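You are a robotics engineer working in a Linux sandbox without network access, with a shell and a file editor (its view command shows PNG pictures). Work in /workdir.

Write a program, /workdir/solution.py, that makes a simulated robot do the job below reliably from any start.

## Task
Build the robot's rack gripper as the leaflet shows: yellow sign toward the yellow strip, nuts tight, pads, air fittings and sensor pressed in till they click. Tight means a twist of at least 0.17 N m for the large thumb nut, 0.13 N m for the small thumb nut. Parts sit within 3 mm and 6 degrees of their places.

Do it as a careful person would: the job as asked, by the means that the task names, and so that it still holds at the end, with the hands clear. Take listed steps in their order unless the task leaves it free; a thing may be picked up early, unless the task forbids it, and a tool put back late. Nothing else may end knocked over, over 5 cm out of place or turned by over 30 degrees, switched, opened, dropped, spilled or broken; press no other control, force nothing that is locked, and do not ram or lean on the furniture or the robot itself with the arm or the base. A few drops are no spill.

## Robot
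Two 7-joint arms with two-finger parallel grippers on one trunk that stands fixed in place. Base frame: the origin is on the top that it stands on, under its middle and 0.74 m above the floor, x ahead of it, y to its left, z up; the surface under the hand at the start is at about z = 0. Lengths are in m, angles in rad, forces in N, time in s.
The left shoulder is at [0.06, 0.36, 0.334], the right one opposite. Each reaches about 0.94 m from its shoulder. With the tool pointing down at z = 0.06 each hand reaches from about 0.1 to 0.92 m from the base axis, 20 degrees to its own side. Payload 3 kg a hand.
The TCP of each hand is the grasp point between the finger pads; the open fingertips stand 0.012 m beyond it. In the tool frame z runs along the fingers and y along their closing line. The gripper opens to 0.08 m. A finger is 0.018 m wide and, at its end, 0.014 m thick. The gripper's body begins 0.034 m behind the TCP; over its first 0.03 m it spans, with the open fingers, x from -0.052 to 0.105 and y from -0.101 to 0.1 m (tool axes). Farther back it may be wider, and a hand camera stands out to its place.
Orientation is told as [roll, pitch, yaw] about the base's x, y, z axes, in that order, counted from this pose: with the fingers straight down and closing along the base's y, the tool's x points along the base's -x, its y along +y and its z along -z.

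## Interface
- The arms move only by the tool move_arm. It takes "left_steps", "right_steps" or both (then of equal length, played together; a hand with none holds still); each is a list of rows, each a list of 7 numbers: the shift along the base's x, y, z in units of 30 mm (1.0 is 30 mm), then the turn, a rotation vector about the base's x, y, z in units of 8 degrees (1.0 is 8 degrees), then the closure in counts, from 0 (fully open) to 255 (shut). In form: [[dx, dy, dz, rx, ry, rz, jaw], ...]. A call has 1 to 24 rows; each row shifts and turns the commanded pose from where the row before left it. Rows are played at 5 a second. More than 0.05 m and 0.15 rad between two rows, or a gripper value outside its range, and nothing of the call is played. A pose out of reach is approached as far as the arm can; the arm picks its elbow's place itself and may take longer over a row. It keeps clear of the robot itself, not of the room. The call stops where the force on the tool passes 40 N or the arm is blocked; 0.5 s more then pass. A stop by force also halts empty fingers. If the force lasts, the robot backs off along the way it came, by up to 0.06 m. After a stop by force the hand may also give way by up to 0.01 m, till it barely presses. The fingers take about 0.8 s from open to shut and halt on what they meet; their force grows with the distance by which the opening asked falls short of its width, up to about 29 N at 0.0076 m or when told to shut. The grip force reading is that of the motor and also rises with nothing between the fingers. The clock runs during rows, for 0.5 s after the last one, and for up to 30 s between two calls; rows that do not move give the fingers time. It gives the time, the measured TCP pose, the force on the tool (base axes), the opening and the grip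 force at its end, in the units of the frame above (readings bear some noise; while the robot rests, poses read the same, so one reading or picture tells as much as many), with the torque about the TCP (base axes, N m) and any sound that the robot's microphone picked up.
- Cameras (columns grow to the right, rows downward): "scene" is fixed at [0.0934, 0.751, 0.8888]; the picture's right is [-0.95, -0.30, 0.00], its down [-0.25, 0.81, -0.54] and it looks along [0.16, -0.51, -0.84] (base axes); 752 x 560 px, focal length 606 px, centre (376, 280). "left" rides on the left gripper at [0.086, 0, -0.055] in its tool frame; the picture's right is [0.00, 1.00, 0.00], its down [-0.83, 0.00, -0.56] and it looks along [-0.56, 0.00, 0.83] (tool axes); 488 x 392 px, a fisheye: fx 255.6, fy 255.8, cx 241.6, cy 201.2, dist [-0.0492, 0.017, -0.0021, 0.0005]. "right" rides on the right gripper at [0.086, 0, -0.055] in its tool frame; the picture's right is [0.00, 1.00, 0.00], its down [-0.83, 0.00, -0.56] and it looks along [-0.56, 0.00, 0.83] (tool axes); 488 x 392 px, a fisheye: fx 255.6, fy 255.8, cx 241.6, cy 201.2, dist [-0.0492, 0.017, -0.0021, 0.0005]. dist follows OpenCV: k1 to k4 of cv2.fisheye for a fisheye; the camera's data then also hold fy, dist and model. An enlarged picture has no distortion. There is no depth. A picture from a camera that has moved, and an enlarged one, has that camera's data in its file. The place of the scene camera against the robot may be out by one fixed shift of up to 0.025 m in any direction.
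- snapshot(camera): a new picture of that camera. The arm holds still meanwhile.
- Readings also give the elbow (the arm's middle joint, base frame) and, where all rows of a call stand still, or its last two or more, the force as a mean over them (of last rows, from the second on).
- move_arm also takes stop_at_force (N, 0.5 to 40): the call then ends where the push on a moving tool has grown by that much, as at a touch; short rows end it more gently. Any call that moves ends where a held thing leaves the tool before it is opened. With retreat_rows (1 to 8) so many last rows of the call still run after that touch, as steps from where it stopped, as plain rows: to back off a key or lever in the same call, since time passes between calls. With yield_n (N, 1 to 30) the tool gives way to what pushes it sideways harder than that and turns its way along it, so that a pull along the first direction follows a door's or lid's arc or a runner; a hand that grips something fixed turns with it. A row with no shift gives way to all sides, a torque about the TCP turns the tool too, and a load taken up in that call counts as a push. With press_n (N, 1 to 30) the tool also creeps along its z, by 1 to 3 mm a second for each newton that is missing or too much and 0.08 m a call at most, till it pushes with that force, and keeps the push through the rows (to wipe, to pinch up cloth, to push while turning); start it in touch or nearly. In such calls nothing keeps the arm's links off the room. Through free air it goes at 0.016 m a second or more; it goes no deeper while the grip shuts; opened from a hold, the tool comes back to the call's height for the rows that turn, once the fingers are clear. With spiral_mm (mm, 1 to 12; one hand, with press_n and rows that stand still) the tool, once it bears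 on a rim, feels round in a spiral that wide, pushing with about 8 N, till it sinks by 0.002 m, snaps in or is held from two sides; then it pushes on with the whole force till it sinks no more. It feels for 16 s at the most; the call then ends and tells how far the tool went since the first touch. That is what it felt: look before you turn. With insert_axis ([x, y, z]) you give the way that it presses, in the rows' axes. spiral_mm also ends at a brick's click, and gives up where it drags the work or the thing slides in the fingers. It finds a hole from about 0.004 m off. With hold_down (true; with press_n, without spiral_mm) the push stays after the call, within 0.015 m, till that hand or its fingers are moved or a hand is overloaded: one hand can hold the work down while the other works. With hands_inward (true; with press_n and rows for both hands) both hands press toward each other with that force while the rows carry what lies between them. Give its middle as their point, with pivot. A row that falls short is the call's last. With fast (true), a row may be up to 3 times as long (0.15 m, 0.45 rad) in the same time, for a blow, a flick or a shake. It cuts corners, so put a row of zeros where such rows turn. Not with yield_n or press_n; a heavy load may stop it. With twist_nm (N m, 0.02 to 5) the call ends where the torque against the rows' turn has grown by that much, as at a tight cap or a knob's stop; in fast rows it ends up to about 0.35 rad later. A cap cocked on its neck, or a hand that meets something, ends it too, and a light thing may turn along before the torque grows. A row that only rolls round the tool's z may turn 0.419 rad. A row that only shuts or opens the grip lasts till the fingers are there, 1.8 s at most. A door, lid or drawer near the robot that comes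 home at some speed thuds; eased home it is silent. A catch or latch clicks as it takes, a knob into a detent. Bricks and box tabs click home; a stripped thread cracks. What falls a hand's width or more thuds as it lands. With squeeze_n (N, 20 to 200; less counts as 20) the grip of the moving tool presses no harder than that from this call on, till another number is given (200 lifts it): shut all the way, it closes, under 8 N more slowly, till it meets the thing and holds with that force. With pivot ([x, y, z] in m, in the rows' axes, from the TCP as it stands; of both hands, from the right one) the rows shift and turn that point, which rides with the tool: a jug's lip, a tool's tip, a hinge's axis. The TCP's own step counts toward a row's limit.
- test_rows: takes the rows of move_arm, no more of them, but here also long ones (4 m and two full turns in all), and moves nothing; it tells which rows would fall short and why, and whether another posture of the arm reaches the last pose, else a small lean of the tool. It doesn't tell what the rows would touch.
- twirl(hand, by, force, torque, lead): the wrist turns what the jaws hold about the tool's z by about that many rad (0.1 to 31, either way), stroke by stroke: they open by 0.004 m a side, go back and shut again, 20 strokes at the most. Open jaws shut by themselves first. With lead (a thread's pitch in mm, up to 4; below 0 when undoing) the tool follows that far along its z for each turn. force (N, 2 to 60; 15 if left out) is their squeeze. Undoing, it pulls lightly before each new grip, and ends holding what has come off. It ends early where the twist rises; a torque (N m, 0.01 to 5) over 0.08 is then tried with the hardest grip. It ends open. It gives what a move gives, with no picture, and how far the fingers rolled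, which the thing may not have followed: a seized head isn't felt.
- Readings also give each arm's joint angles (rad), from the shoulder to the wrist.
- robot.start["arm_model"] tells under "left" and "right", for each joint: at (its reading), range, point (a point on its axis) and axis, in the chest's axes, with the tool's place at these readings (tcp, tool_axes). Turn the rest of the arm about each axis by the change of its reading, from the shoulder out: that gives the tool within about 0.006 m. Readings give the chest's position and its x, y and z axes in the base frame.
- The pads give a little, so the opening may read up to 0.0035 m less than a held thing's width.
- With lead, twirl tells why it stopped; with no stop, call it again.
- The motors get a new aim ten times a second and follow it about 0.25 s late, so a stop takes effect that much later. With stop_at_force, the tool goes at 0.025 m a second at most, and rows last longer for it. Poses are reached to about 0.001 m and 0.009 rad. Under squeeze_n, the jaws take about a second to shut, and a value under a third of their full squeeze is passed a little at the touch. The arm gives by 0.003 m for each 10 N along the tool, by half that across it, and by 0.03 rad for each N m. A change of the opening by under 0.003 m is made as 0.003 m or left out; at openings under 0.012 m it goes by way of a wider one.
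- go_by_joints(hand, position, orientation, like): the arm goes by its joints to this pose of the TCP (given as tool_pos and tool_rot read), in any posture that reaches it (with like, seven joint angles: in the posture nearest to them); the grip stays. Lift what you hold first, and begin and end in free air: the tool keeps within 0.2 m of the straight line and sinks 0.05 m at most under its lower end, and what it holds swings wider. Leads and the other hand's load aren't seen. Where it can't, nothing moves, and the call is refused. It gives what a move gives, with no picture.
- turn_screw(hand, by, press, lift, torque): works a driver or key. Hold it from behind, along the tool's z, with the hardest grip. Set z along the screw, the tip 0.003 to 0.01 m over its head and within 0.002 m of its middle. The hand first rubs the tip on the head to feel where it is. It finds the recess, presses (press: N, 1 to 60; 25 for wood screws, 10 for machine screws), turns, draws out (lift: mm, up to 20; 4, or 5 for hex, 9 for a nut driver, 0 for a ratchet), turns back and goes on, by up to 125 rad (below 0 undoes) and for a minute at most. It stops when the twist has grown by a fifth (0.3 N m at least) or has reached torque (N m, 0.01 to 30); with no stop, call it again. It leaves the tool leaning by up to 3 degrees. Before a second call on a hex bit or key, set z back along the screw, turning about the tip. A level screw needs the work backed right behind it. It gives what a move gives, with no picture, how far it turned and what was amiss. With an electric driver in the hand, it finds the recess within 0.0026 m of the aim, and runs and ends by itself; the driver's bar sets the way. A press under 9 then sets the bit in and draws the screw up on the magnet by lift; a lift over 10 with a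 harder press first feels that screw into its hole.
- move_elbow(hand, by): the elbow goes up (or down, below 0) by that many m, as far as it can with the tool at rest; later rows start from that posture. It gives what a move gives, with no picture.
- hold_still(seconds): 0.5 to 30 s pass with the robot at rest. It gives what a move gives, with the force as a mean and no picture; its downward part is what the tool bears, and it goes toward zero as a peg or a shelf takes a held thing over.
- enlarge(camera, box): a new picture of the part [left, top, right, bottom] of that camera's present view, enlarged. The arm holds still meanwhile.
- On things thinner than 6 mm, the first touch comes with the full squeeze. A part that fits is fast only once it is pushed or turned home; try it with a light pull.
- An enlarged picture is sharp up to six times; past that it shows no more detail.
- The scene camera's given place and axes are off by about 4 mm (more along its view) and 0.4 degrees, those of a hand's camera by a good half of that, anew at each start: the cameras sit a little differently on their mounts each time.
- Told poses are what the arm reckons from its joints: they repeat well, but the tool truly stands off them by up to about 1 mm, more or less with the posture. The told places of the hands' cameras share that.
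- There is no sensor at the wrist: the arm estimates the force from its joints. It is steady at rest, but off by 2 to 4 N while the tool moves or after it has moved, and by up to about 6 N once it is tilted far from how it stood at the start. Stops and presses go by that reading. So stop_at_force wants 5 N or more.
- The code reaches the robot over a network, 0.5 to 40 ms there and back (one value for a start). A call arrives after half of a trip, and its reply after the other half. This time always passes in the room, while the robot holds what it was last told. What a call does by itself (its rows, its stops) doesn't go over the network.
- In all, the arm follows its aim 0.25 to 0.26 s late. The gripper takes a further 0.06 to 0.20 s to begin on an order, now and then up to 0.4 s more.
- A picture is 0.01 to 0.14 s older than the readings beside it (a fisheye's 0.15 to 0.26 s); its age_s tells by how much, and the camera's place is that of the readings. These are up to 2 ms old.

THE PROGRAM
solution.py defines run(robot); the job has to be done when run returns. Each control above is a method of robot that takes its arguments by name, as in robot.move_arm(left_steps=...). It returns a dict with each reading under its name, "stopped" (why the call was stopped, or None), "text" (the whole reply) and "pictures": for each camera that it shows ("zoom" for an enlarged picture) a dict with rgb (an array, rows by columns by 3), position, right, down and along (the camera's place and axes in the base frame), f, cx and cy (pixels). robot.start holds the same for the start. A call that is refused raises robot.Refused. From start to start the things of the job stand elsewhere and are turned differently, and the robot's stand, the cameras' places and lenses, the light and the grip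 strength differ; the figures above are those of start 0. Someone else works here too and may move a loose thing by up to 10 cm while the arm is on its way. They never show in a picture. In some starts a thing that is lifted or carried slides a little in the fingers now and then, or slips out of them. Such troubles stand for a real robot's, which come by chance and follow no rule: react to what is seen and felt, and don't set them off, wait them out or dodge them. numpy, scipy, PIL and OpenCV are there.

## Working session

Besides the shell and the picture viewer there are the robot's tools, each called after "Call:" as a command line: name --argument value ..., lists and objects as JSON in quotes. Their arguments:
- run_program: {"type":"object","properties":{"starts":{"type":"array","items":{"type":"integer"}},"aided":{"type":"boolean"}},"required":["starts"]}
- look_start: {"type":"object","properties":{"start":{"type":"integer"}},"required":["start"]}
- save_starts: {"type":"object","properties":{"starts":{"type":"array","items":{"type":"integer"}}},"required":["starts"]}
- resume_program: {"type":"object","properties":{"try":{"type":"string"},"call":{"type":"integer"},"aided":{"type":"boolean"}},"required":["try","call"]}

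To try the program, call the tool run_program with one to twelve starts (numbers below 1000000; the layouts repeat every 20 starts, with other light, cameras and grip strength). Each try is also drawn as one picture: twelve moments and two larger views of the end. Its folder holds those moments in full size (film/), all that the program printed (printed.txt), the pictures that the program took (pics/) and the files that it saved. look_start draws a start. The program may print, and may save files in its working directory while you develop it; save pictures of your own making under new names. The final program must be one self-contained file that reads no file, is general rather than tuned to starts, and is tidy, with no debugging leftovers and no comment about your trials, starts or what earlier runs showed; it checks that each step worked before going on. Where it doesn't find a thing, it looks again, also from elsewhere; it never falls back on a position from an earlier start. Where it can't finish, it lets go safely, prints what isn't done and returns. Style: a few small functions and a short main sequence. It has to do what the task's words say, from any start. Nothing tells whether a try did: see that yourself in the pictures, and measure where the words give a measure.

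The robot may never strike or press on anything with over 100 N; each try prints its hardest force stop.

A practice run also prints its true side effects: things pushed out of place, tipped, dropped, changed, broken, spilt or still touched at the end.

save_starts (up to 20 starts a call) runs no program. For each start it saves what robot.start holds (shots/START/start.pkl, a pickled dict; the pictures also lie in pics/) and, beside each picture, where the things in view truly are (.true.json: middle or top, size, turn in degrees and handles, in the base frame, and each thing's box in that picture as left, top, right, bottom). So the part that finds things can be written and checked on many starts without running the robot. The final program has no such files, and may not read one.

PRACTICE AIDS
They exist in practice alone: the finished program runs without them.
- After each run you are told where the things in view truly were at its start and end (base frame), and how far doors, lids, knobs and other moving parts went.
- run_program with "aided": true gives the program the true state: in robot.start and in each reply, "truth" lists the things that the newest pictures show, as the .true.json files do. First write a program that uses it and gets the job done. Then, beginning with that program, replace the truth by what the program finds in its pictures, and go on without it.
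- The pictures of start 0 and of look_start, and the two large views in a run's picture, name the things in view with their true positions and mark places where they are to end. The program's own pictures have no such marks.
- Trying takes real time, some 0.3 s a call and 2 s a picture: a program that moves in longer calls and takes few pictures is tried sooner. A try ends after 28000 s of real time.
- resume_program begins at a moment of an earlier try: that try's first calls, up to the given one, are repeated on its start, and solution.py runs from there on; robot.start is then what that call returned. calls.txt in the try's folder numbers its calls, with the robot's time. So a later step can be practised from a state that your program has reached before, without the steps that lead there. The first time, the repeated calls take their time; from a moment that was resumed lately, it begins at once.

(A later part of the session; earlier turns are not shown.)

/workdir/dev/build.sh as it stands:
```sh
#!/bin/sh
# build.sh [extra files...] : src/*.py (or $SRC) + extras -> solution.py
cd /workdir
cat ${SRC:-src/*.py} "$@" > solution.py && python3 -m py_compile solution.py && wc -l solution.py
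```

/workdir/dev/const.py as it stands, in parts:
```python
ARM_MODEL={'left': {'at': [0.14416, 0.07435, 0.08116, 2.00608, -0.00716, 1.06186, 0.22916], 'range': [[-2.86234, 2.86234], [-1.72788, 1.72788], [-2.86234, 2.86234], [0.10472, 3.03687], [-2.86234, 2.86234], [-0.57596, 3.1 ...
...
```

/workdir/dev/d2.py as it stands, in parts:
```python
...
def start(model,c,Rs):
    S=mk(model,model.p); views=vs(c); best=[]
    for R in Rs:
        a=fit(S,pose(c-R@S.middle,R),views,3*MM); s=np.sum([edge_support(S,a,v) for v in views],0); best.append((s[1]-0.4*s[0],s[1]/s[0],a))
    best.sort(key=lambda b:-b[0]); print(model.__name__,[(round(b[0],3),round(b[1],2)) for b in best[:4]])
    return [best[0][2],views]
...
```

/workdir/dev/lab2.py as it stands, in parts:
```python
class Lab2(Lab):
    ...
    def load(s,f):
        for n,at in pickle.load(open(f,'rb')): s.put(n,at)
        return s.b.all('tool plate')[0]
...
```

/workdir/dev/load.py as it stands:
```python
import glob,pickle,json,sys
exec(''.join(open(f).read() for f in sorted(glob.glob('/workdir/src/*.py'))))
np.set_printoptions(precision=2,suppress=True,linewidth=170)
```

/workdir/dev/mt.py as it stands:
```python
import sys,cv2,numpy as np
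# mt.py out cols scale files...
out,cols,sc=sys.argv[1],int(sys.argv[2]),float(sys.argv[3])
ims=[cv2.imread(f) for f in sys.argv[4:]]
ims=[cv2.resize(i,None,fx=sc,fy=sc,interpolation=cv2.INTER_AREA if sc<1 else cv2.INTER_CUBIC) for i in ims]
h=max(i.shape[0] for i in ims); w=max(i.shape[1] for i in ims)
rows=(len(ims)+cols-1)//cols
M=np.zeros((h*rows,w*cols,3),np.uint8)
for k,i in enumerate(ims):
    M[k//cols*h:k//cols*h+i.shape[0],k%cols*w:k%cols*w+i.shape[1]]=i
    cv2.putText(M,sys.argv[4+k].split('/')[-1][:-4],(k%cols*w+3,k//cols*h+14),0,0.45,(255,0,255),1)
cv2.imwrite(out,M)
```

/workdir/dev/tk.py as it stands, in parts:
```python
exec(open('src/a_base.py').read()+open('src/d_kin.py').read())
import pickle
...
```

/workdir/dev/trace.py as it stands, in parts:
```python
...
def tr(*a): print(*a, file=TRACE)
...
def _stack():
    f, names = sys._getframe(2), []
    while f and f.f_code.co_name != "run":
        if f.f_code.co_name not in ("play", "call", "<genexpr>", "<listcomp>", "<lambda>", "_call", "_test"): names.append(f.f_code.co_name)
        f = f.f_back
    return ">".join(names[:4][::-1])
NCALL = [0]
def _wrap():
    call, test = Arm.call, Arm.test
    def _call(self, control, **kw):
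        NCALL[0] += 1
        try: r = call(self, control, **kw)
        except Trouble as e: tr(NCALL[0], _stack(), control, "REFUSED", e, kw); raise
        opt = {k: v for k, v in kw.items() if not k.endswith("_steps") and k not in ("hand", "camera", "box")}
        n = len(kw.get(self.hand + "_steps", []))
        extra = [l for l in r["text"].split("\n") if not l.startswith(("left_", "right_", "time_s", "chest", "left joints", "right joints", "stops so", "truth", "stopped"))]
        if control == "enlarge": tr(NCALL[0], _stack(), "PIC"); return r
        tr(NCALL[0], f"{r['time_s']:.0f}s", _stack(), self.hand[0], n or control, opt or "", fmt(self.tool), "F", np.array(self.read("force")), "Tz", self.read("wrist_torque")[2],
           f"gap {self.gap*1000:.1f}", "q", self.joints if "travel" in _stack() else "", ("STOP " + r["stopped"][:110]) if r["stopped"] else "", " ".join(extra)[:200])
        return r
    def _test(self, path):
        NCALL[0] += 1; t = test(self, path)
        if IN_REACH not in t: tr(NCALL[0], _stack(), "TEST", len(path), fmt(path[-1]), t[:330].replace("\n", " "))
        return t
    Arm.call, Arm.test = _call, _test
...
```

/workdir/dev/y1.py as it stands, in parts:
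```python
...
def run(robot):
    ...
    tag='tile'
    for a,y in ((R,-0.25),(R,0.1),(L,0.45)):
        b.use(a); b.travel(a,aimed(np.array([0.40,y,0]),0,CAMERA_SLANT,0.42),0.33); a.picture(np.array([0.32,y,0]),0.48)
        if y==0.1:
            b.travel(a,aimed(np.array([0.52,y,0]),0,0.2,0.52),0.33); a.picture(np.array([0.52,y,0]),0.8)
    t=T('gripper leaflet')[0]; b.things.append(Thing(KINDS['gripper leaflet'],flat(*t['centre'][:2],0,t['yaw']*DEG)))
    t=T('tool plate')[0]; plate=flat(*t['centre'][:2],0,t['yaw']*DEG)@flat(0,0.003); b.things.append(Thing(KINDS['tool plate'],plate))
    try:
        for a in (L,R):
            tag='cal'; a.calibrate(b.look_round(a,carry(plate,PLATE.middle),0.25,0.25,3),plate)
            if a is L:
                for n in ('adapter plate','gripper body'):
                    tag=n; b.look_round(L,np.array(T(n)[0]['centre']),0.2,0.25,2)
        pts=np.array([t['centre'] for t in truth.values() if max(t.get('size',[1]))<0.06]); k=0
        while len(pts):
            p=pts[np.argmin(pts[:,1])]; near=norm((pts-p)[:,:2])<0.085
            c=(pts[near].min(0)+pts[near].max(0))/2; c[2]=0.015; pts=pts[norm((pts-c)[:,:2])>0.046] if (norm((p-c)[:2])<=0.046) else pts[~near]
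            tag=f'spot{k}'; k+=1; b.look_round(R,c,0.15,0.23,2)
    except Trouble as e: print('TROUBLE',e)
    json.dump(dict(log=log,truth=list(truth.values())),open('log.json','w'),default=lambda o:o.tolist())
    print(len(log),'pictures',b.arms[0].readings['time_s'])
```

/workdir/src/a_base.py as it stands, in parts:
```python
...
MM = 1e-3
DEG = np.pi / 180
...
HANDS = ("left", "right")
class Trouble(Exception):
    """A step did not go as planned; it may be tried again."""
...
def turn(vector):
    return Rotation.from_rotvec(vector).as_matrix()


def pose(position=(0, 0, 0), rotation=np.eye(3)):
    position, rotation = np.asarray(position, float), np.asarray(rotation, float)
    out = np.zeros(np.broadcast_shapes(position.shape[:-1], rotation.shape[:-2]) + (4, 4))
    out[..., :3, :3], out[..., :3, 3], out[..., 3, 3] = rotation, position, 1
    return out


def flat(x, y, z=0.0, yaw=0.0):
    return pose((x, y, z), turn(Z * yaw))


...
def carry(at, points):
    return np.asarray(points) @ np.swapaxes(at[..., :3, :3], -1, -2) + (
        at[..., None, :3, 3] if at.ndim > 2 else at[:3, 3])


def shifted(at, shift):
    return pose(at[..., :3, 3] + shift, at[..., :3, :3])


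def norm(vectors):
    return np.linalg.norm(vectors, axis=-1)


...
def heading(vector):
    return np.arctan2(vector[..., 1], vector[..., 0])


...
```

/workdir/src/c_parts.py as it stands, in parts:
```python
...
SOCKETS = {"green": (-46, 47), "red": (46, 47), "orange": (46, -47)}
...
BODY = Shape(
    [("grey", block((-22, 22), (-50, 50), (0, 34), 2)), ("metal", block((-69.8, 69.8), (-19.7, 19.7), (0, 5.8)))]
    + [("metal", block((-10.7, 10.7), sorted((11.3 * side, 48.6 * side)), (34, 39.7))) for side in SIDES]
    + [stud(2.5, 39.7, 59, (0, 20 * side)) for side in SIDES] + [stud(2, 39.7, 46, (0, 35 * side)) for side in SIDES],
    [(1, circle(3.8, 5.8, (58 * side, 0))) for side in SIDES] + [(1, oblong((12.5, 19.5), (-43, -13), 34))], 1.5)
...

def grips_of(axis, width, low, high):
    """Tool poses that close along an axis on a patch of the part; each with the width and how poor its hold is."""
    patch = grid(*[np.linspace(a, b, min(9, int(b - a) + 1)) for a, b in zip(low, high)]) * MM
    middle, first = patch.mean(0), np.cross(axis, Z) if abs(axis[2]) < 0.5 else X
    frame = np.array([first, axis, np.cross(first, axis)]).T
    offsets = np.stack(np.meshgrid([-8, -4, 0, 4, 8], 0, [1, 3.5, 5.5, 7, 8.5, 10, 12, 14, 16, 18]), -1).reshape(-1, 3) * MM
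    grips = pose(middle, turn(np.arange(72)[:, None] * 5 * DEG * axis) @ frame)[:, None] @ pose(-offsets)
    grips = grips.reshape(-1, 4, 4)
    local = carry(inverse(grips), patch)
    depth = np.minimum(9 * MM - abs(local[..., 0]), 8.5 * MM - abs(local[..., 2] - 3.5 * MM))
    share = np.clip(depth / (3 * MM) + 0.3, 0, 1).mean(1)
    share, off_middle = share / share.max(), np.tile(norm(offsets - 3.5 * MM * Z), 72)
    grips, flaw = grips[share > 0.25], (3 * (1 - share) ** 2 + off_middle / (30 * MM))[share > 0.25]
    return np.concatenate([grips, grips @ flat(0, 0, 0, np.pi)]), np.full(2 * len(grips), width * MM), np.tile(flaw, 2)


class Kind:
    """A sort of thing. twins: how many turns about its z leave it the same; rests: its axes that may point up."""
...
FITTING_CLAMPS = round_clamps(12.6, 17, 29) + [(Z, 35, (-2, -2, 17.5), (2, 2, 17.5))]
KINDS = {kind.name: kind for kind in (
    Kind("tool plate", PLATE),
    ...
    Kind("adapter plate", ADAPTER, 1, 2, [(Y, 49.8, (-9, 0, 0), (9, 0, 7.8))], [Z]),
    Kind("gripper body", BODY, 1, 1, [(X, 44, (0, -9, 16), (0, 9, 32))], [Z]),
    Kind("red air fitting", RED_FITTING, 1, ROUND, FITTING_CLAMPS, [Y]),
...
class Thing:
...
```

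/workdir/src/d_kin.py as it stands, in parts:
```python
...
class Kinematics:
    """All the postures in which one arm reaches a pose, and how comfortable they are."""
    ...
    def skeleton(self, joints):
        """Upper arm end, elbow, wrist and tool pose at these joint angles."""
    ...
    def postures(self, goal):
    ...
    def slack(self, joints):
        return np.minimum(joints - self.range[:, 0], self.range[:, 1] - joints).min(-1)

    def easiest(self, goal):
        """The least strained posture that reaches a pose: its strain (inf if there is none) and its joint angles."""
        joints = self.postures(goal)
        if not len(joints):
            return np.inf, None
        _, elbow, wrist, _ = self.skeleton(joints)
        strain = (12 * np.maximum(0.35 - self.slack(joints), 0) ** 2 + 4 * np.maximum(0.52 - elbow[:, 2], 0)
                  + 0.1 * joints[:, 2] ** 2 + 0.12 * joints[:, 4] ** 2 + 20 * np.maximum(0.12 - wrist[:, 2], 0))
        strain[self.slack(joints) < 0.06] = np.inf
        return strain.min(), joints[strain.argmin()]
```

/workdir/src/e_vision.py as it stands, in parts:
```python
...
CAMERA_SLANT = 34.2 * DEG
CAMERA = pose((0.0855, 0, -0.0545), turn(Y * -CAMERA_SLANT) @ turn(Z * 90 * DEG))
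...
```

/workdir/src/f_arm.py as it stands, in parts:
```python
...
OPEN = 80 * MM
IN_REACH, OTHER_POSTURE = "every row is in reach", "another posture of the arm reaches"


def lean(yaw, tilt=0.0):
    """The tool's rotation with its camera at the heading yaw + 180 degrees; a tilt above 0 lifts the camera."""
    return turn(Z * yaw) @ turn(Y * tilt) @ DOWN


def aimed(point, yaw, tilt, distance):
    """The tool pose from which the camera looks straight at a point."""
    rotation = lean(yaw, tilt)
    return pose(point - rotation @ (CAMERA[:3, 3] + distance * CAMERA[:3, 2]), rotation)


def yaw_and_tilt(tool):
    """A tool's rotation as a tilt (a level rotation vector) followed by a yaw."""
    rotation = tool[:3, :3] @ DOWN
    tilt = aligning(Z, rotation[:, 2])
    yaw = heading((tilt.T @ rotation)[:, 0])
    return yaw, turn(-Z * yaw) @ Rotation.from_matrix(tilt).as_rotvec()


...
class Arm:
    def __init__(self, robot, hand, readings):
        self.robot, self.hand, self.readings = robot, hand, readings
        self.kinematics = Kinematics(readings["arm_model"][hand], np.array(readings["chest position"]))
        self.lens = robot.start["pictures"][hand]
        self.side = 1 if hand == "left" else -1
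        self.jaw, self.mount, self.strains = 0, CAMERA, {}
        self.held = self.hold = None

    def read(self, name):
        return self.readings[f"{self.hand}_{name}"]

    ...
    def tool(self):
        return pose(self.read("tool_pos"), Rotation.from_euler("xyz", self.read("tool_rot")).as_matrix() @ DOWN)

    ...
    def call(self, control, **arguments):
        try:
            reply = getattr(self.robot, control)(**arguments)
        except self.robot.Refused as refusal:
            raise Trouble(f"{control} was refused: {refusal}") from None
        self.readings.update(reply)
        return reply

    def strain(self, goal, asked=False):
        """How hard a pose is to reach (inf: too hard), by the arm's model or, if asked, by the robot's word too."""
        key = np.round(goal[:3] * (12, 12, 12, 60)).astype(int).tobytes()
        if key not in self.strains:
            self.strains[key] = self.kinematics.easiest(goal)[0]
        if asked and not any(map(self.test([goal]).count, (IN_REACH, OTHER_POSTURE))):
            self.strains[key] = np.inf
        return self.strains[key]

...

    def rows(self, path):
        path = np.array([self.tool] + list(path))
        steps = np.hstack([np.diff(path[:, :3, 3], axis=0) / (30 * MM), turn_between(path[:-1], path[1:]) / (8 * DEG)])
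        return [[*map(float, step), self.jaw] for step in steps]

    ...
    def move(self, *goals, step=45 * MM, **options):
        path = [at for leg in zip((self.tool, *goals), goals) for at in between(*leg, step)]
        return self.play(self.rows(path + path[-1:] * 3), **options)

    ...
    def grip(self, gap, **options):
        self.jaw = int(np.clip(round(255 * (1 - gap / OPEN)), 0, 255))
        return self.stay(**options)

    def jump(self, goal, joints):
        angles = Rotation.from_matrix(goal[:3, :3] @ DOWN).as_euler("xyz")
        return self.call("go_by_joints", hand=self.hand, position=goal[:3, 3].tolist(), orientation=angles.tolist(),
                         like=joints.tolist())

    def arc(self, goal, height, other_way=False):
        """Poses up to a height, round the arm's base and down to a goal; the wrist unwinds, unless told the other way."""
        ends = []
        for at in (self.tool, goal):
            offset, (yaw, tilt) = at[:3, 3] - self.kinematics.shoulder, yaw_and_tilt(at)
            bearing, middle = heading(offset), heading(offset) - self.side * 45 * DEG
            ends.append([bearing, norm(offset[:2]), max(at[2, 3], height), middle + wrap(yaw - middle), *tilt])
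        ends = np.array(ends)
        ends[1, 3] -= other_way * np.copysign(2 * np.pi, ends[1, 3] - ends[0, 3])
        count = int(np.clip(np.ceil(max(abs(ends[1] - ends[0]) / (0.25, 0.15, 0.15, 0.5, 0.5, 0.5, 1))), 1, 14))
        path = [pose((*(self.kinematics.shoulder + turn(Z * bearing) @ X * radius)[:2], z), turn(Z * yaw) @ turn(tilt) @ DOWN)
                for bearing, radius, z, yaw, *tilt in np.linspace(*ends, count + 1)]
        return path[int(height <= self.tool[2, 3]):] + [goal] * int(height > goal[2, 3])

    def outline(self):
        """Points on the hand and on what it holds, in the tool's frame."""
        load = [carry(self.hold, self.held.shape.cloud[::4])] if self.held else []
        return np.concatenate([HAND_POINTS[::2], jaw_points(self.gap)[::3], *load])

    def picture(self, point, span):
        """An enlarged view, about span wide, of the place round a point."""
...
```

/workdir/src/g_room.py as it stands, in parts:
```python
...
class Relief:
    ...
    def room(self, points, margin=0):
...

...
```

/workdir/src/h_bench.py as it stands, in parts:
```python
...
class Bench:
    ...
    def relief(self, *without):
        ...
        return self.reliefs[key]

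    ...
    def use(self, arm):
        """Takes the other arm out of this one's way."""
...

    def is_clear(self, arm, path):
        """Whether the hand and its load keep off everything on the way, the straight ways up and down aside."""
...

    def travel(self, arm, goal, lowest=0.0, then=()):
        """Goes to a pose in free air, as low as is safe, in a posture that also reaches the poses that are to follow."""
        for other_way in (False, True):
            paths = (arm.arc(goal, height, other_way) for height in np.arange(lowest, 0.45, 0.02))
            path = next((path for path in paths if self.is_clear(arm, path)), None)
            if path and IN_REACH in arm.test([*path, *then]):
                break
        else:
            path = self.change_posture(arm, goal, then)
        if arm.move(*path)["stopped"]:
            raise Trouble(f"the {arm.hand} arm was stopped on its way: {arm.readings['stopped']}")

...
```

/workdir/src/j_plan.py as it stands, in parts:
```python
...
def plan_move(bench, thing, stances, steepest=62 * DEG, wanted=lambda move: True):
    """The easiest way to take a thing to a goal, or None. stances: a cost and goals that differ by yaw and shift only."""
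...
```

```bash
cd /workdir && export OPENBLAS_NUM_THREADS=1 && python3 - <<'EOF'
s=open('src/d_kin.py').read()
old=s[s.index("    def easiest("):]
new='''    def strain(self, goal):
        """How near the easiest posture for a pose comes to the joints' ends, the table, and the robot's own parts."""
        joints = self.postures(goal)
        joints = joints[(self.slack(joints) > 0.06) & (abs(joints[:, 4]) < 2)]
        if not len(joints):
            return np.inf
        _, elbow, wrist, _ = self.skeleton(joints)
        hand = carry(goal, [(0, 0, -0.2), (0, 0.1, -0.1), (0, -0.1, -0.1), (0.1, 0, -0.07)])
        limb = np.concatenate([np.linspace(elbow, wrist, 6), np.tile(hand[0], (1, len(joints), 1))])[..., :2]
        needs = ((12 * np.maximum(0.35 - self.slack(joints), 0), 0.35, self.slack(joints)),
                 (4, 0.52, elbow[:, 2]), (20, 0.12, wrist[:, 2]), (20, 0.15, norm(limb).min(0)),
                 (30, 0.26, norm(limb - self.shoulder[:2] * (1, -1)).min(0)),
                 (20, 0.2, norm((hand - self.shoulder)[:, :2]).min()), (2 * (joints[:, 3] > 2.6), abs(joints[:, 4]), 1))
        lacks = sum(weight * np.maximum(need - have, 0) for weight, need, have in needs)
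        return (lacks + 0.1 * joints[:, 2] ** 2 + 0.12 * joints[:, 4] ** 2).min()
'''
s=s.replace(old,new); open('src/d_kin.py','w').write(s)
EOF
cat > dev/r3.py <<'EOF'
exec(open('dev/load.py').read()); exec(open('dev/const.py').read())
K={h:Kinematics(ARM_MODEL[h],np.array([0,0,0.334])) for h in HANDS}
D=pickle.load(open('runs/018_start0/reach.pkl','rb'))+pickle.load(open('runs/018_start1/reach.pkl','rb'))
S=np.array([(K[h].strain(G),IN_REACH in ts[-1]) for h,G,y,t,ts in D])
e=[0,.1,.2,.3,.5,.8,1.1,1.5,2,3,9,np.inf,np.nan]
for lo,hi in zip(e,e[1:]):
    m=(S[:,0]>=lo)&~(S[:,0]>=hi); print(lo,hi,m.sum(),S[m,1].mean().round(2) if m.any() else '')
import os
for n in range(20):
    T={}
    for f in glob.glob(f'shots/{n}/pics/*.true.json'):
        for t in json.load(open(f))['things']: T[t['name']]=t
    if 'gripper body' not in T: print(n,'no body'); continue
    t=T['gripper body']; B=flat(*t['centre'][:2],0.011,t['yaw']*DEG); out=[]
    for h in HANDS:
        o=[]
        for yaw0 in (90,0):
            best=min((K[h].strain(pose(carry(B,(0,0,.03)),lean((t['yaw']+yaw0+f)*DEG,tl*DEG)))+(tl*DEG)**2*2,tl,f) for f in (0,180) for tl in range(-50,51,10)); o.append(f'{best[0]:.1f}@{best[1]}')
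        out.append(o)
    print(n,t['centre'],t['yaw'],out)
EOF
python3 dev/r3.py; grep -E "lift|grip\]" runs/013_start0/printed.txt | cut -c1-150 | head
```

```text
0 0.1 637 1.0
0.1 0.2 177 1.0
0.2 0.3 106 1.0
0.3 0.5 152 0.99
0.5 0.8 108 0.98
0.8 1.1 54 0.98
1.1 1.5 61 0.85
1.5 2 53 0.7
2 3 85 0.41
3 9 127 0.11
9 inf 1 0.0
inf nan 239 0.44
0 [0.299, 0.533, 0.041] -117.0 [['0.6@20', '0.4@-20'], ['inf@-50', 'inf@-50']]
1 [0.248, 0.41, 0.041] -171.0 [['3.7@-50', '1.3@-40'], ['2.5@-30', '3.0@0']]
2 [0.312, 0.503, 0.041] -159.0 [['0.8@20', '0.4@-20'], ['inf@-50', 'inf@-50']]
3 [0.272, 0.484, 0.041] 139.0 [['0.8@-30', '1.5@40'], ['4.8@-30', 'inf@-50']]
4 [0.267, 0.535, 0.041] 107.0 [['0.6@-30', '0.9@-20'], ['inf@-50', 'inf@-50']]
5 [0.288, 0.428, 0.041] -173.0 [['2.2@-40', '0.9@-30'], ['1.6@-20', '4.0@-20']]
6 [0.257, 0.501, 0.041] 159.0 [['0.9@30', '1.1@-30'], ['5.1@-40', 'inf@-50']]
7 [0.284, 0.462, 0.041] -96.0 [['0.9@30', '1.1@-30'], ['inf@-50', '2.5@20']]
8 [0.231, 0.365, 0.041] -84.0 [['1.5@-40', '4.7@50'], ['1.3@-30', '2.5@-30']]
9 [0.291, 0.471, 0.041] 14.0 [['1.6@-40', '0.7@30'], ['2.2@-30', 'inf@-50']]
10 [0.283, 0.492, 0.041] -18.0 [['0.8@-30', '0.8@30'], ['3.9@-30', 'inf@-50']]
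11 [0.257, 0.367, 0.041] 153.0 [['2.1@50', '1.4@-40'], ['2.2@-10', '0.8@-20']]
12 [0.256, 0.465, 0.041] 122.0 [['1.0@-30', '3.1@-50'], ['5.6@30', '2.5@-30']]
13 [0.299, 0.469, 0.041] -71.0 [['0.6@30', '1.8@-40'], ['inf@-50', '2.0@-30']]
14 [0.212, 0.312, 0.041] 42.0 [['1.8@-40', '3.0@-50'], ['1.0@30', '2.2@-30']]
15 [0.265, 0.415, 0.041] 63.0 [['1.3@-40', '1.4@-40'], ['1.3@30', '2.7@10']]
16 [0.262, 0.499, 0.041] 144.0 [['0.8@-30', '1.4@40'], ['6.0@40', 'inf@-50']]
17 [0.255, 0.43, 0.041] 71.0 [['1.3@-40', '1.5@-40'], ['inf@-50', '2.9@10']]
18 [0.209, 0.395, 0.041] -129.0 [['2.7@-50', '2.1@-50'], ['2.0@-40', '3.7@0']]
19 [0.24, 0.33, 0.041] -119.0 [['1.5@-40', '3.1@50'], ['0.8@30', '2.3@-10']]
[grip] t=25.0 left [399.  430.6  31.5] F=[-1.4, 3.2, -1.1] T=[-0.1, -0.1, -0.06] gap=49.7 gf=28.7 stop= []
[lift] t=26.9 left [399.4 430.8  81.8] F=[-1.4, 1.3, -3.8] T=[-0.11, -0.15, -0.02] gap=49.7 gf=28.8 stop= []
[grip] t=67.7 left [298.1 533.8  41.8] F=[-0.9, 1.9, -2.6] T=[-0.12, -0.08, -0.11] gap=44.0 gf=29.0 stop= []
[lift] t=69.7 left [298.  533.3  91.8] F=[-1.1, 0.7, -5.5] T=[0.01, -0.11, -0.1] gap=44.0 gf=29.1 stop= []
[grip] t=107.1 left [224.6 -42.4  20.3] F=[-0.4, 1.2, -0.1] T=[-0.07, -0.05, 0.11] gap=22.7 gf=28.6 stop= []
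[lift] t=109.0 left [224.2 -42.5  70. ] F=[-2.6, 0.2, -3.2] T=[0.11, -0.25, 0.06] gap=22.7 gf=28.6 stop= []
[regrip] t=469.7 left [390.2 137.4  56.7] F=[-0.1, 4.9, -1.0] T=[-0.28, -0.06, -0.08] gap=5.3 gf=29.1 stop= []
[regrip] t=483.9 left [390.5 137.6  56.5] F=[-0.9, 3.5, 5.4] T=[0.44, -0.01, 0.05] gap=5.3 gf=29.3 stop= []
[grip] t=520.8 left [367.1  21.   46.6] F=[-0.1, 1.8, -1.8] T=[-0.16, 0.02, -0.03] gap=5.5 gf=29.0 stop= []
[lift] t=522.8 left [366.6  20.7  96.2] F=[-0.4, 1.9, -1.8] T=[-0.09, -0.09, -0.04] gap=5.5 gf=29.3 stop= []
```

```bash
cd /workdir && export OPENBLAS_NUM_THREADS=1 && python3 - <<'EOF'
s=open('src/d_kin.py').read()
print(s[s.index("    def strain("):][:200])
s=open('src/f_arm.py').read()
s=s.replace("self.kinematics.easiest(goal)[0]","self.kinematics.strain(goal)")
open('src/f_arm.py','w').write(s)
s=open('src/c_parts.py').read()
s=s.replace('''Kind("gripper body", BODY, 1, 1, [(X, 44, (0, -9, 16), (0, 9, 32))], [Z]),''','''Kind("gripper body", BODY, 1, 1, BODY_CLAMPS, [Z]),''')
s=s.replace('''KINDS = {kind.name''','''BODY_CLAMPS = ([(X, 44, (0, y - 9, 16), (0, y + 9, 32), abs(y) / 40) for y in (-36, -18, 0, 18, 36)]
               + [(Y, 37.3, (-9, y, 34.5), (9, y, 39.5), 1) for y in (-30, 30)])
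KINDS = {kind.name''')
s=s.replace("def grips_of(axis, width, low, high):","def grips_of(axis, width, low, high, drawback=0):")
s=s.replace("(3 * (1 - share) ** 2 + off_middle / (30 * MM))","(drawback + 3 * (1 - share) ** 2 + off_middle / (30 * MM))")
open('src/c_parts.py','w').write(s)
EOF
cat > dev/fake.py <<'EOF'
exec(open('/workdir/dev/load.py').read())
class Fake:
    class Refused(Exception): pass
    def __init__(s,n): s.start=pickle.load(open(f'/workdir/shots/{n%20}/start.pkl','rb'))
def truths(n):
    T=[]
    for f in glob.glob(f'/workdir/shots/{n}/pics/*.true.json'):
        for t in json.load(open(f))['things']:
            if not any(o['name']==t['name'] and norm(np.array(o['centre'])-t['centre'])<0.004 for o in T): T.append(t)
    return T
def fmt(T):
    y, t = yaw_and_tilt(T); return f"{(T[:3,3]*1000).round()} y{y/DEG:.0f} t{(t[:2]/DEG).round().astype(int)}"
EOF
cat > dev/r4.py <<'EOF'
exec(open('dev/fake.py').read())
for n in range(20):
    b=Bench(Fake(n)); T={t['name']:t for t in truths(n)}
    def up(name,z,off=(0,0)):
        t=T[name]; th=Thing(KINDS[name],flat(*t['centre'][:2],z,t['yaw']*DEG)@flat(*off)); b.things.append(th); return th
    P=up('tool plate',0,(0,.003)); B=up('gripper body',.011); up('gripper leaflet',0); b.things.append(Thing(KINDS['adapter plate'],P.at@flat(0,0,.0243)))
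    for nm,c in (('red air fitting','red'),('green air fitting','green'),('rack sensor','orange')): b.things.append(Thing(KINDS[nm],P.at@flat(SOCKETS[c][0]*MM,SOCKETS[c][1]*MM,.0255)))
    t0=time.time(); m=plan_move(b,B,[(0,P.at@flat(0,0,.0323)@B.kind.twins)])
    if m is None: print(n,'none'); continue
    print(n,T['gripper body']['centre'],T['gripper body']['yaw'],m.arm.hand,'cost %.2f'%m.cost,'w',m.width,(m.grip[:3,3]*1000).round(),fmt(B.at@m.grip),'%.2f'%m.arm.strain(B.at@m.grip),fmt(m.goal@m.grip),'%.2f'%m.arm.strain(m.goal@m.grip),'%.1fs'%(time.time()-t0))
EOF
python3 dev/r4.py
```

```text
    def strain(self, goal):
        """How near the easiest posture for a pose comes to the joints' ends, the table, and the robot's own parts."""
        joints = self.postures(goal)
        joints =
0 [0.299, 0.533, 0.041] -117.0 left cost 1.44 w 0.044 [ 0. 20. 31.] [317. 524.  42.] y-27 t[ 0 20] 0.23 [403. 198.  63.] y7 t[ 0 20] 0.01 2.3s
1 [0.248, 0.41, 0.041] -171.0 right cost 3.12 w 0.044 [ 0. 21. 29.] [251. 390.  40.] y99 t[  0 -30] 1.62 [391. 162.  61.] y-176 t[  0 -30] 0.10 3.1s
2 [0.312, 0.503, 0.041] -159.0 left cost 2.37 w 0.044 [ 0. 21. 29.] [319. 484.  40.] y-69 t[ 0 30] 0.95 [331. 197.  61.] y7 t[ 0 30] 0.02 7.0s
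3 [0.272, 0.484, 0.041] 139.0 left cost 2.79 w 0.044 [  0. -19.  31.] [284. 498.  42.] y-131 t[ 0 -5] 1.16 [306. 153.  63.] y0 t[ 0 -5] 0.67 5.2s
4 [0.267, 0.535, 0.041] 107.0 left cost 1.64 w 0.044 [  0. -17.  32.] [284. 540.  43.] y-163 t[  0 -25] 0.09 [344. 191.  64.] y180 t[  0 -25] 0.01 2.4s
5 [0.288, 0.428, 0.041] -173.0 right cost 2.42 w 0.044 [ 0. 20. 31.] [290. 408.  42.] y97 t[  0 -20] 1.13 [371. 208.  63.] y-171 t[  0 -20] 0.10 3.1s
6 [0.257, 0.501, 0.041] 159.0 left cost 3.25 w 0.044 [  0. -19.  31.] [264. 519.  42.] y-111 t[  0 -10] 1.03 [316. 200.  63.] y0 t[  0 -10] 1.21 5.3s
7 [0.284, 0.462, 0.041] -96.0 left cost 1.55 w 0.044 [ 0. 21. 29.] [305. 460.  40.] y174 t[  0 -30] 0.13 [408. 206.  61.] y-174 t[  0 -30] 0.01 2.5s
8 [0.231, 0.365, 0.041] -84.0 right cost 2.05 w 0.044 [ 0. 21. 30.] [252. 367.  41.] y6 t[ 0 25] 0.71 [355. 113.  63.] y8 t[ 0 25] 0.01 1.5s
9 [0.291, 0.471, 0.041] 14.0 left cost 2.11 w 0.044 [ 0. 22. 30.] [286. 492.  41.] y-76 t[  0 -35] 0.40 [370. 197.  62.] y178 t[  0 -35] 0.01 3.8s
10 [0.283, 0.492, 0.041] -18.0 left cost 3.68 w 0.044 [  0. -17.  31.] [278. 476.  42.] y72 t[ 0 10] 1.11 [295. 195.  63.] y180 t[ 0 10] 1.56 11.0s
11 [0.257, 0.367, 0.041] 153.0 right cost 2.78 w 0.044 [ 0.  0. 31.] [257. 367.  42.] y-117 t[0 0] 2.28 [412.  91.  63.] y171 t[0 0] 0.00 2.6s
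12 [0.256, 0.465, 0.041] 122.0 left cost 2.42 w 0.044 [  0. -17.  32.] [271. 474.  43.] y-148 t[  0 -25] 0.66 [368. 188.  64.] y87 t[  0 -25] 0.23 3.3s
13 [0.299, 0.469, 0.041] -71.0 left cost 1.42 w 0.044 [ 0. 21. 29.] [319. 476.  40.] y-161 t[  0 -30] 0.01 [383. 211.  61.] y-175 t[  0 -30] 0.01 2.0s
14 [0.212, 0.312, 0.041] 42.0 right cost 2.36 w 0.044 [  0. -19.  35.] [224. 298.  46.] y132 t[  0 -25] 0.36 [318.  38.  67.] y85 t[  0 -25] 0.05 2.3s
15 [0.265, 0.415, 0.041] 63.0 right cost 2.14 w 0.044 [  0. -20.  32.] [283. 406.  43.] y153 t[  0 -15] 0.89 [305. 116.  65.] y-101 t[  0 -15] 0.00 2.7s
16 [0.262, 0.499, 0.041] 144.0 left cost 3.41 w 0.044 [  0. -15.  31.] [271. 511.  42.] y-126 t[ 0 -5] 1.20 [311. 210.  64.] y-4 t[ 0 -5] 1.02 6.3s
17 [0.255, 0.43, 0.041] 71.0 left cost 4.23 w 0.044 [  0. -19.  27.] [273. 424.  38.] y161 t[  0 -15] 1.78 [334. 209.  60.] y1 t[  0 -15] 1.05 5.4s
18 [0.209, 0.395, 0.041] -129.0 right cost 2.40 w 0.044 [ 0. 22. 30.] [226. 381.  41.] y141 t[  0 -35] 0.67 [311. 156.  62.] y-176 t[  0 -35] 0.02 2.1s
19 [0.24, 0.33, 0.041] -119.0 right cost 1.44 w 0.044 [ 0. 20. 31.] [258. 320.  42.] y-29 t[ 0 20] 0.24 [386. 101.  63.] y-6 t[ 0 20] 0.01 1.6s
```

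```bash
cd /workdir && export OPENBLAS_NUM_THREADS=1 && python3 - <<'EOF'
s=open('src/d_kin.py').read()
s=s.replace('''        needs = ((12 * np.maximum(0.35 - self.slack(joints), 0), 0.35, self.slack(joints)),
                 (4, 0.52, elbow[:, 2]), (20, 0.12, wrist[:, 2]), (20, 0.15, norm(limb).min(0)),
                 (30, 0.26, norm(limb - self.shoulder[:2] * (1, -1)).min(0)),
                 (20, 0.2, norm((hand - self.shoulder)[:, :2]).min()), (2 * (joints[:, 3] > 2.6), abs(joints[:, 4]), 1))
        lacks = sum(weight * np.maximum(need - have, 0) for weight, need, have in needs)
        return (lacks + 0.1 * joints[:, 2] ** 2 + 0.12 * joints[:, 4] ** 2).min()
''','''        lacks = (4 * (0.52 - elbow[:, 2]), 20 * (0.12 - wrist[:, 2]), 20 * (0.15 - norm(limb).min(0)),
                 30 * (0.26 - norm(limb - self.shoulder[:2] * (1, -1)).min(0)),
                 20 * (0.2 - norm((hand - self.shoulder)[:, :2]).min()), 2 * (abs(joints[:, 4]) - 1) * (joints[:, 3] > 2.6))
        bends = 12 * np.maximum(0.35 - self.slack(joints), 0) ** 2 + 0.1 * joints[:, 2] ** 2 + 0.12 * joints[:, 4] ** 2
        return (bends + sum(np.maximum(lack, 0) for lack in lacks)).min()
''')
open('src/d_kin.py','w').write(s)
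s=open('src/f_arm.py').read()
old=s[s.index("    def strain("):s.index("    def rows(")]
new='''    def strain(self, goal):
        """How hard a pose is to reach (inf: too hard); poses like those that the robot has ruled out count as harder."""
        key = np.round(goal[:3] * (12, 12, 12, 60)).astype(int).tobytes()
        if key not in self.strains:
            likeness = [np.exp(-(norm(miss[:3] - goal[:3]) / (0.3, 0.3, 0.3)).sum()) for miss in self.misses]
            self.strains[key] = self.kinematics.strain(goal) + 3 * sum(likeness)
        return self.strains[key]

    def reaches(self, goal):
        if any(self.can_follow(self.arc(goal, 0.16, other_way)) for other_way in (False, True)):
            return True
        self.misses.append(goal)
        self.strains.clear()
        return False

    def can_follow(self, path):
        return "every row is in reach" in self.call("test_rows", **{f"{self.hand}_steps": self.rows(path)})["text"]

'''
new=new.replace("np.exp(-(norm(miss[:3] - goal[:3]) / (0.3, 0.3, 0.3)).sum())","np.exp(-np.sum(((miss - goal) * (2, 2, 2, 15)) ** 2))")
s=s.replace(old,new).replace('IN_REACH, OTHER_POSTURE = "every row is in reach", "another posture of the arm reaches"\n','')
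s=s.replace("self.jaw, self.mount, self.strains = 0, CAMERA, {}","self.jaw, self.mount, self.strains, self.misses = 0, CAMERA, {}, []")
old=s[s.index("    def jump("):s.index("    def arc(")]
new='''    def unwind(self):
        """Goes up and then by the joints to an easy posture."""
        self.move(shifted(self.tool, Z * max(0, 0.36 - self.tool[2, 3])))
        yaw = float(heading(self.tool[:3, 3] - self.kinematics.shoulder)) / 2
        position = self.kinematics.shoulder + turn(Z * yaw) @ (0.45, 0, 0.08)
        self.call("go_by_joints", hand=self.hand, position=position.tolist(), orientation=[0, 0, yaw],
                  like=[-self.side * yaw, *self.kinematics.rest[1:].tolist()])

'''
s=s.replace(old,new)
open('src/f_arm.py','w').write(s)
s=open('src/h_bench.py').read()
old=s[s.index("    def travel("):]
new='''    def route(self, arm, goal, lowest, then):
        for other_way in (False, True):
            paths = (arm.arc(goal, height, other_way) for height in np.arange(lowest, 0.45, 0.02))
            path = next((path for path in paths if self.is_clear(arm, path)), None)
            if path and arm.can_follow([*path, *then]):
                return path
        return None

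    def travel(self, arm, goal, lowest=0.0, then=()):
        """Goes to a pose in free air, as low as is safe, in a posture that also reaches the poses that are to follow."""
        path = self.route(arm, goal, lowest, then)
        if path is None:
            arm.unwind()
            path = self.route(arm, goal, lowest, then)
        if path is None:
            arm.reaches(goal)
            raise Trouble(f"the {arm.hand} arm finds no way to its goal")
        if arm.move(*path)["stopped"]:
            raise Trouble(f"the {arm.hand} arm was stopped on its way: {arm.readings['stopped']}")

    def outlooks(self, arm, point, distance, count):
        """Tool poses for one view of a point from above and for some slanting views from all round it."""
        def usable(poses):
            return [at for at in poses if arm.strain(at) < 0.9 and self.relief().room(carry(at, arm.outline()), 7) > 15 * MM]

        yaws = heading(point - arm.kinematics.shoulder) - arm.side * 45 * DEG + np.arange(-160, 161, 20) * DEG
        above = sorted(usable(aimed(point, yaw, CAMERA_SLANT, distance) for yaw in yaws), key=arm.strain)
        ring = [at for yaw in yaws for at in usable(aimed(point, yaw, tilt, distance) for tilt in (0, 0.2))[:1]]
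        shares = (np.arange(count) + 0.4) / (count - 0.2)
        return above[:1] + [ring[index] for index in np.unique((shares * len(ring)).astype(int)) if ring]

    def handiest_arm(self, point):
        return min(self.arms, key=lambda arm: abs(norm((point - arm.kinematics.shoulder)[:2]) - 0.46) - 0.1 * (arm is self.busy))

    def look_round(self, arm, point, span, distance, count):
        self.use(arm)
        views = []
        for at in self.outlooks(arm, point, distance, count):
            path = self.route(arm, at, 0, ())
            if path and not arm.move(*path)["stopped"]:
                views.append(arm.picture(point, span))
        return views
'''
s=s.replace(old,new); open('src/h_bench.py','w').write(s)
s=open('dev/trace.py').read()
old=s[s.index("    def _test("):s.index("_wrap()\n",s.index("    def _test("))]
s=s.replace(old,"    Arm.call = _call\n").replace("call, test = Arm.call, Arm.test","call = Arm.call")
s=s.replace('''        if control == "enlarge":''','''        if control == "test_rows":
            if "every row is" not in r["text"]: tr(NCALL[0], _stack(), "TEST", n, r["text"][:230].replace("\\n", " "))
            return r
        if control == "enlarge":''')
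open('dev/trace.py','w').write(s)
s=open('dev/y1.py').read()
s=s.replace("b.look_round(R,c,0.15,0.23,2)","b.look_round(b.handiest_arm(c),c,0.15,0.23,2)").replace("for a in (L,R):\n            tag='cal'","for a in (L,R):\n            tag='cal'")
open('dev/y1.py','w').write(s)
EOF
python3 - <<'EOF'
exec(open('/workdir/dev/fake.py').read())
b=Bench(Fake(0))
for a in b.arms:
    print(a.kinematics.rest, a.kinematics.axes[0])
    G=pose(a.kinematics.shoulder+turn(Z*0.5)@(0.45,0,0.08),lean(0.5)); q=a.kinematics.postures(G); print(q[np.argmin(abs(q[:,2])+abs(q[:,4]))])
EOF
dev/build.sh dev/trace.py dev/y1.py
```

```text
[ 0.14  0.07  0.08  2.01 -0.01  1.06  0.23] [ 0.  0. -1.]
[-0.59 -0.34  0.08  2.22  0.03  1.26 -0.02]
[ 0.21 -0.03  0.08  2.19  0.    0.98  0.28] [0. 0. 1.]
[ 0.41 -0.35  0.08  2.22  0.03  1.26 -0.02]
990 solution.py
```

Call:
run_program --starts '[10]' --aided true

```text
start 10: the program ran to its end; ended at 275 s after 171 calls; force stops 0; side effects: none; picture: runs/019_start10/film.png
truly, at the start (base frame, m): tool plate middle [0.281, 0.195, 0.026], turned 90.0 degrees; adapter plate middle [0.416, 0.44, 0.022], turned -88.0 degrees; gripper body middle [0.283, 0.492, 0.041], turned -18.0 degrees; gripper finger middle [0.355, 0.035, 0.035], turned -90.0 degrees; gripper finger middle [0.355, -0.02, 0.035], turned -90.0 degrees; large thumb nut middle [0.292, 0.066, 0.02], turned -23.0 degrees; small thumb nut middle [0.218, -0.182, 0.009], turned 76.0 degrees; finger pad middle [0.377, -0.132, 0.018], turned -38.0 degrees; large thumb nut middle [0.214, -0.037, 0.009], turned 129.0 degrees; small thumb nut middle [0.316, -0.122, 0.019], turned 38.0 degrees; finger pad middle [0.407, 0.092, 0.01], turned -131.0 degrees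; green air fitting middle [0.482, 0.007, 0.007], turned 4.0 degrees; red air fitting middle [0.477, 0.042, 0.011], turned -44.0 degrees; rack sensor middle [0.444, -0.1, 0.043], turned -90.0 degrees; gripper leaflet middle [0.656, 0.261, 0.133], turned -85.0 degrees; finger parts board middle [0.352, -0.04, 0.012], turned -90.0 degrees
truly, at the end (base frame, m): tool plate middle [0.281, 0.195, 0.026], turned 90.0 degrees; adapter plate middle [0.416, 0.44, 0.022], turned -88.0 degrees; gripper body middle [0.283, 0.492, 0.041], turned -18.0 degrees; gripper finger middle [0.355, 0.035, 0.035], turned -90.0 degrees; gripper finger middle [0.355, -0.02, 0.035], turned -90.0 degrees; large thumb nut middle [0.292, 0.066, 0.02], turned -23.0 degrees; finger pad middle [0.377, -0.132, 0.018], turned -38.0 degrees; large thumb nut middle [0.214, -0.037, 0.009], turned 129.0 degrees; small thumb nut middle [0.316, -0.122, 0.019], turned 38.0 degrees; finger pad middle [0.407, 0.092, 0.01], turned -131.0 degrees; green air fitting middle [0.482, 0.007, 0.007], turned 4.0 degrees; red air fitting middle [0.477, 0.042, 0.011], turned -44.0 degrees; rack sensor middle [0.444, -0.1, 0.043], turned -90.0 degrees; finger parts board middle [0.352, -0.04, 0.012], turned -90.0 degrees; gripper leaflet middle [0.656, 0.261, 0.133], turned -85.0 degrees; gripper body board middle [0.346, 0.439, 0.009], turned -88.0 degrees
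44 pictures 275.1
```

```bash
cd /workdir; d=$(ls -d runs/* | tail -1); grep -E "TEST|REFUSED|STOP" $d/trace.txt | cut -c1-330; python3 dev/mt.py dev/a.png 6 0.66 $(ls $d/pics/*zoom.png | tail -n +19)
```

```text
62 look_round>route>can_follow TEST 10 right hand would fall short: row 4, 5, 6, 7, 8, 9, 10 (row 4: the arm would meet the other arm; short by 0.002 m and 0.175 rad; another posture of the arm reaches the last pose)
63 look_round>route>can_follow TEST 4 right hand would fall short: row 3, 4 (row 3: joint 2, 7 at its end (1 is at the shoulder); short by 0.004 m and 0.175 rad; another posture of the arm reaches the last pose)
```

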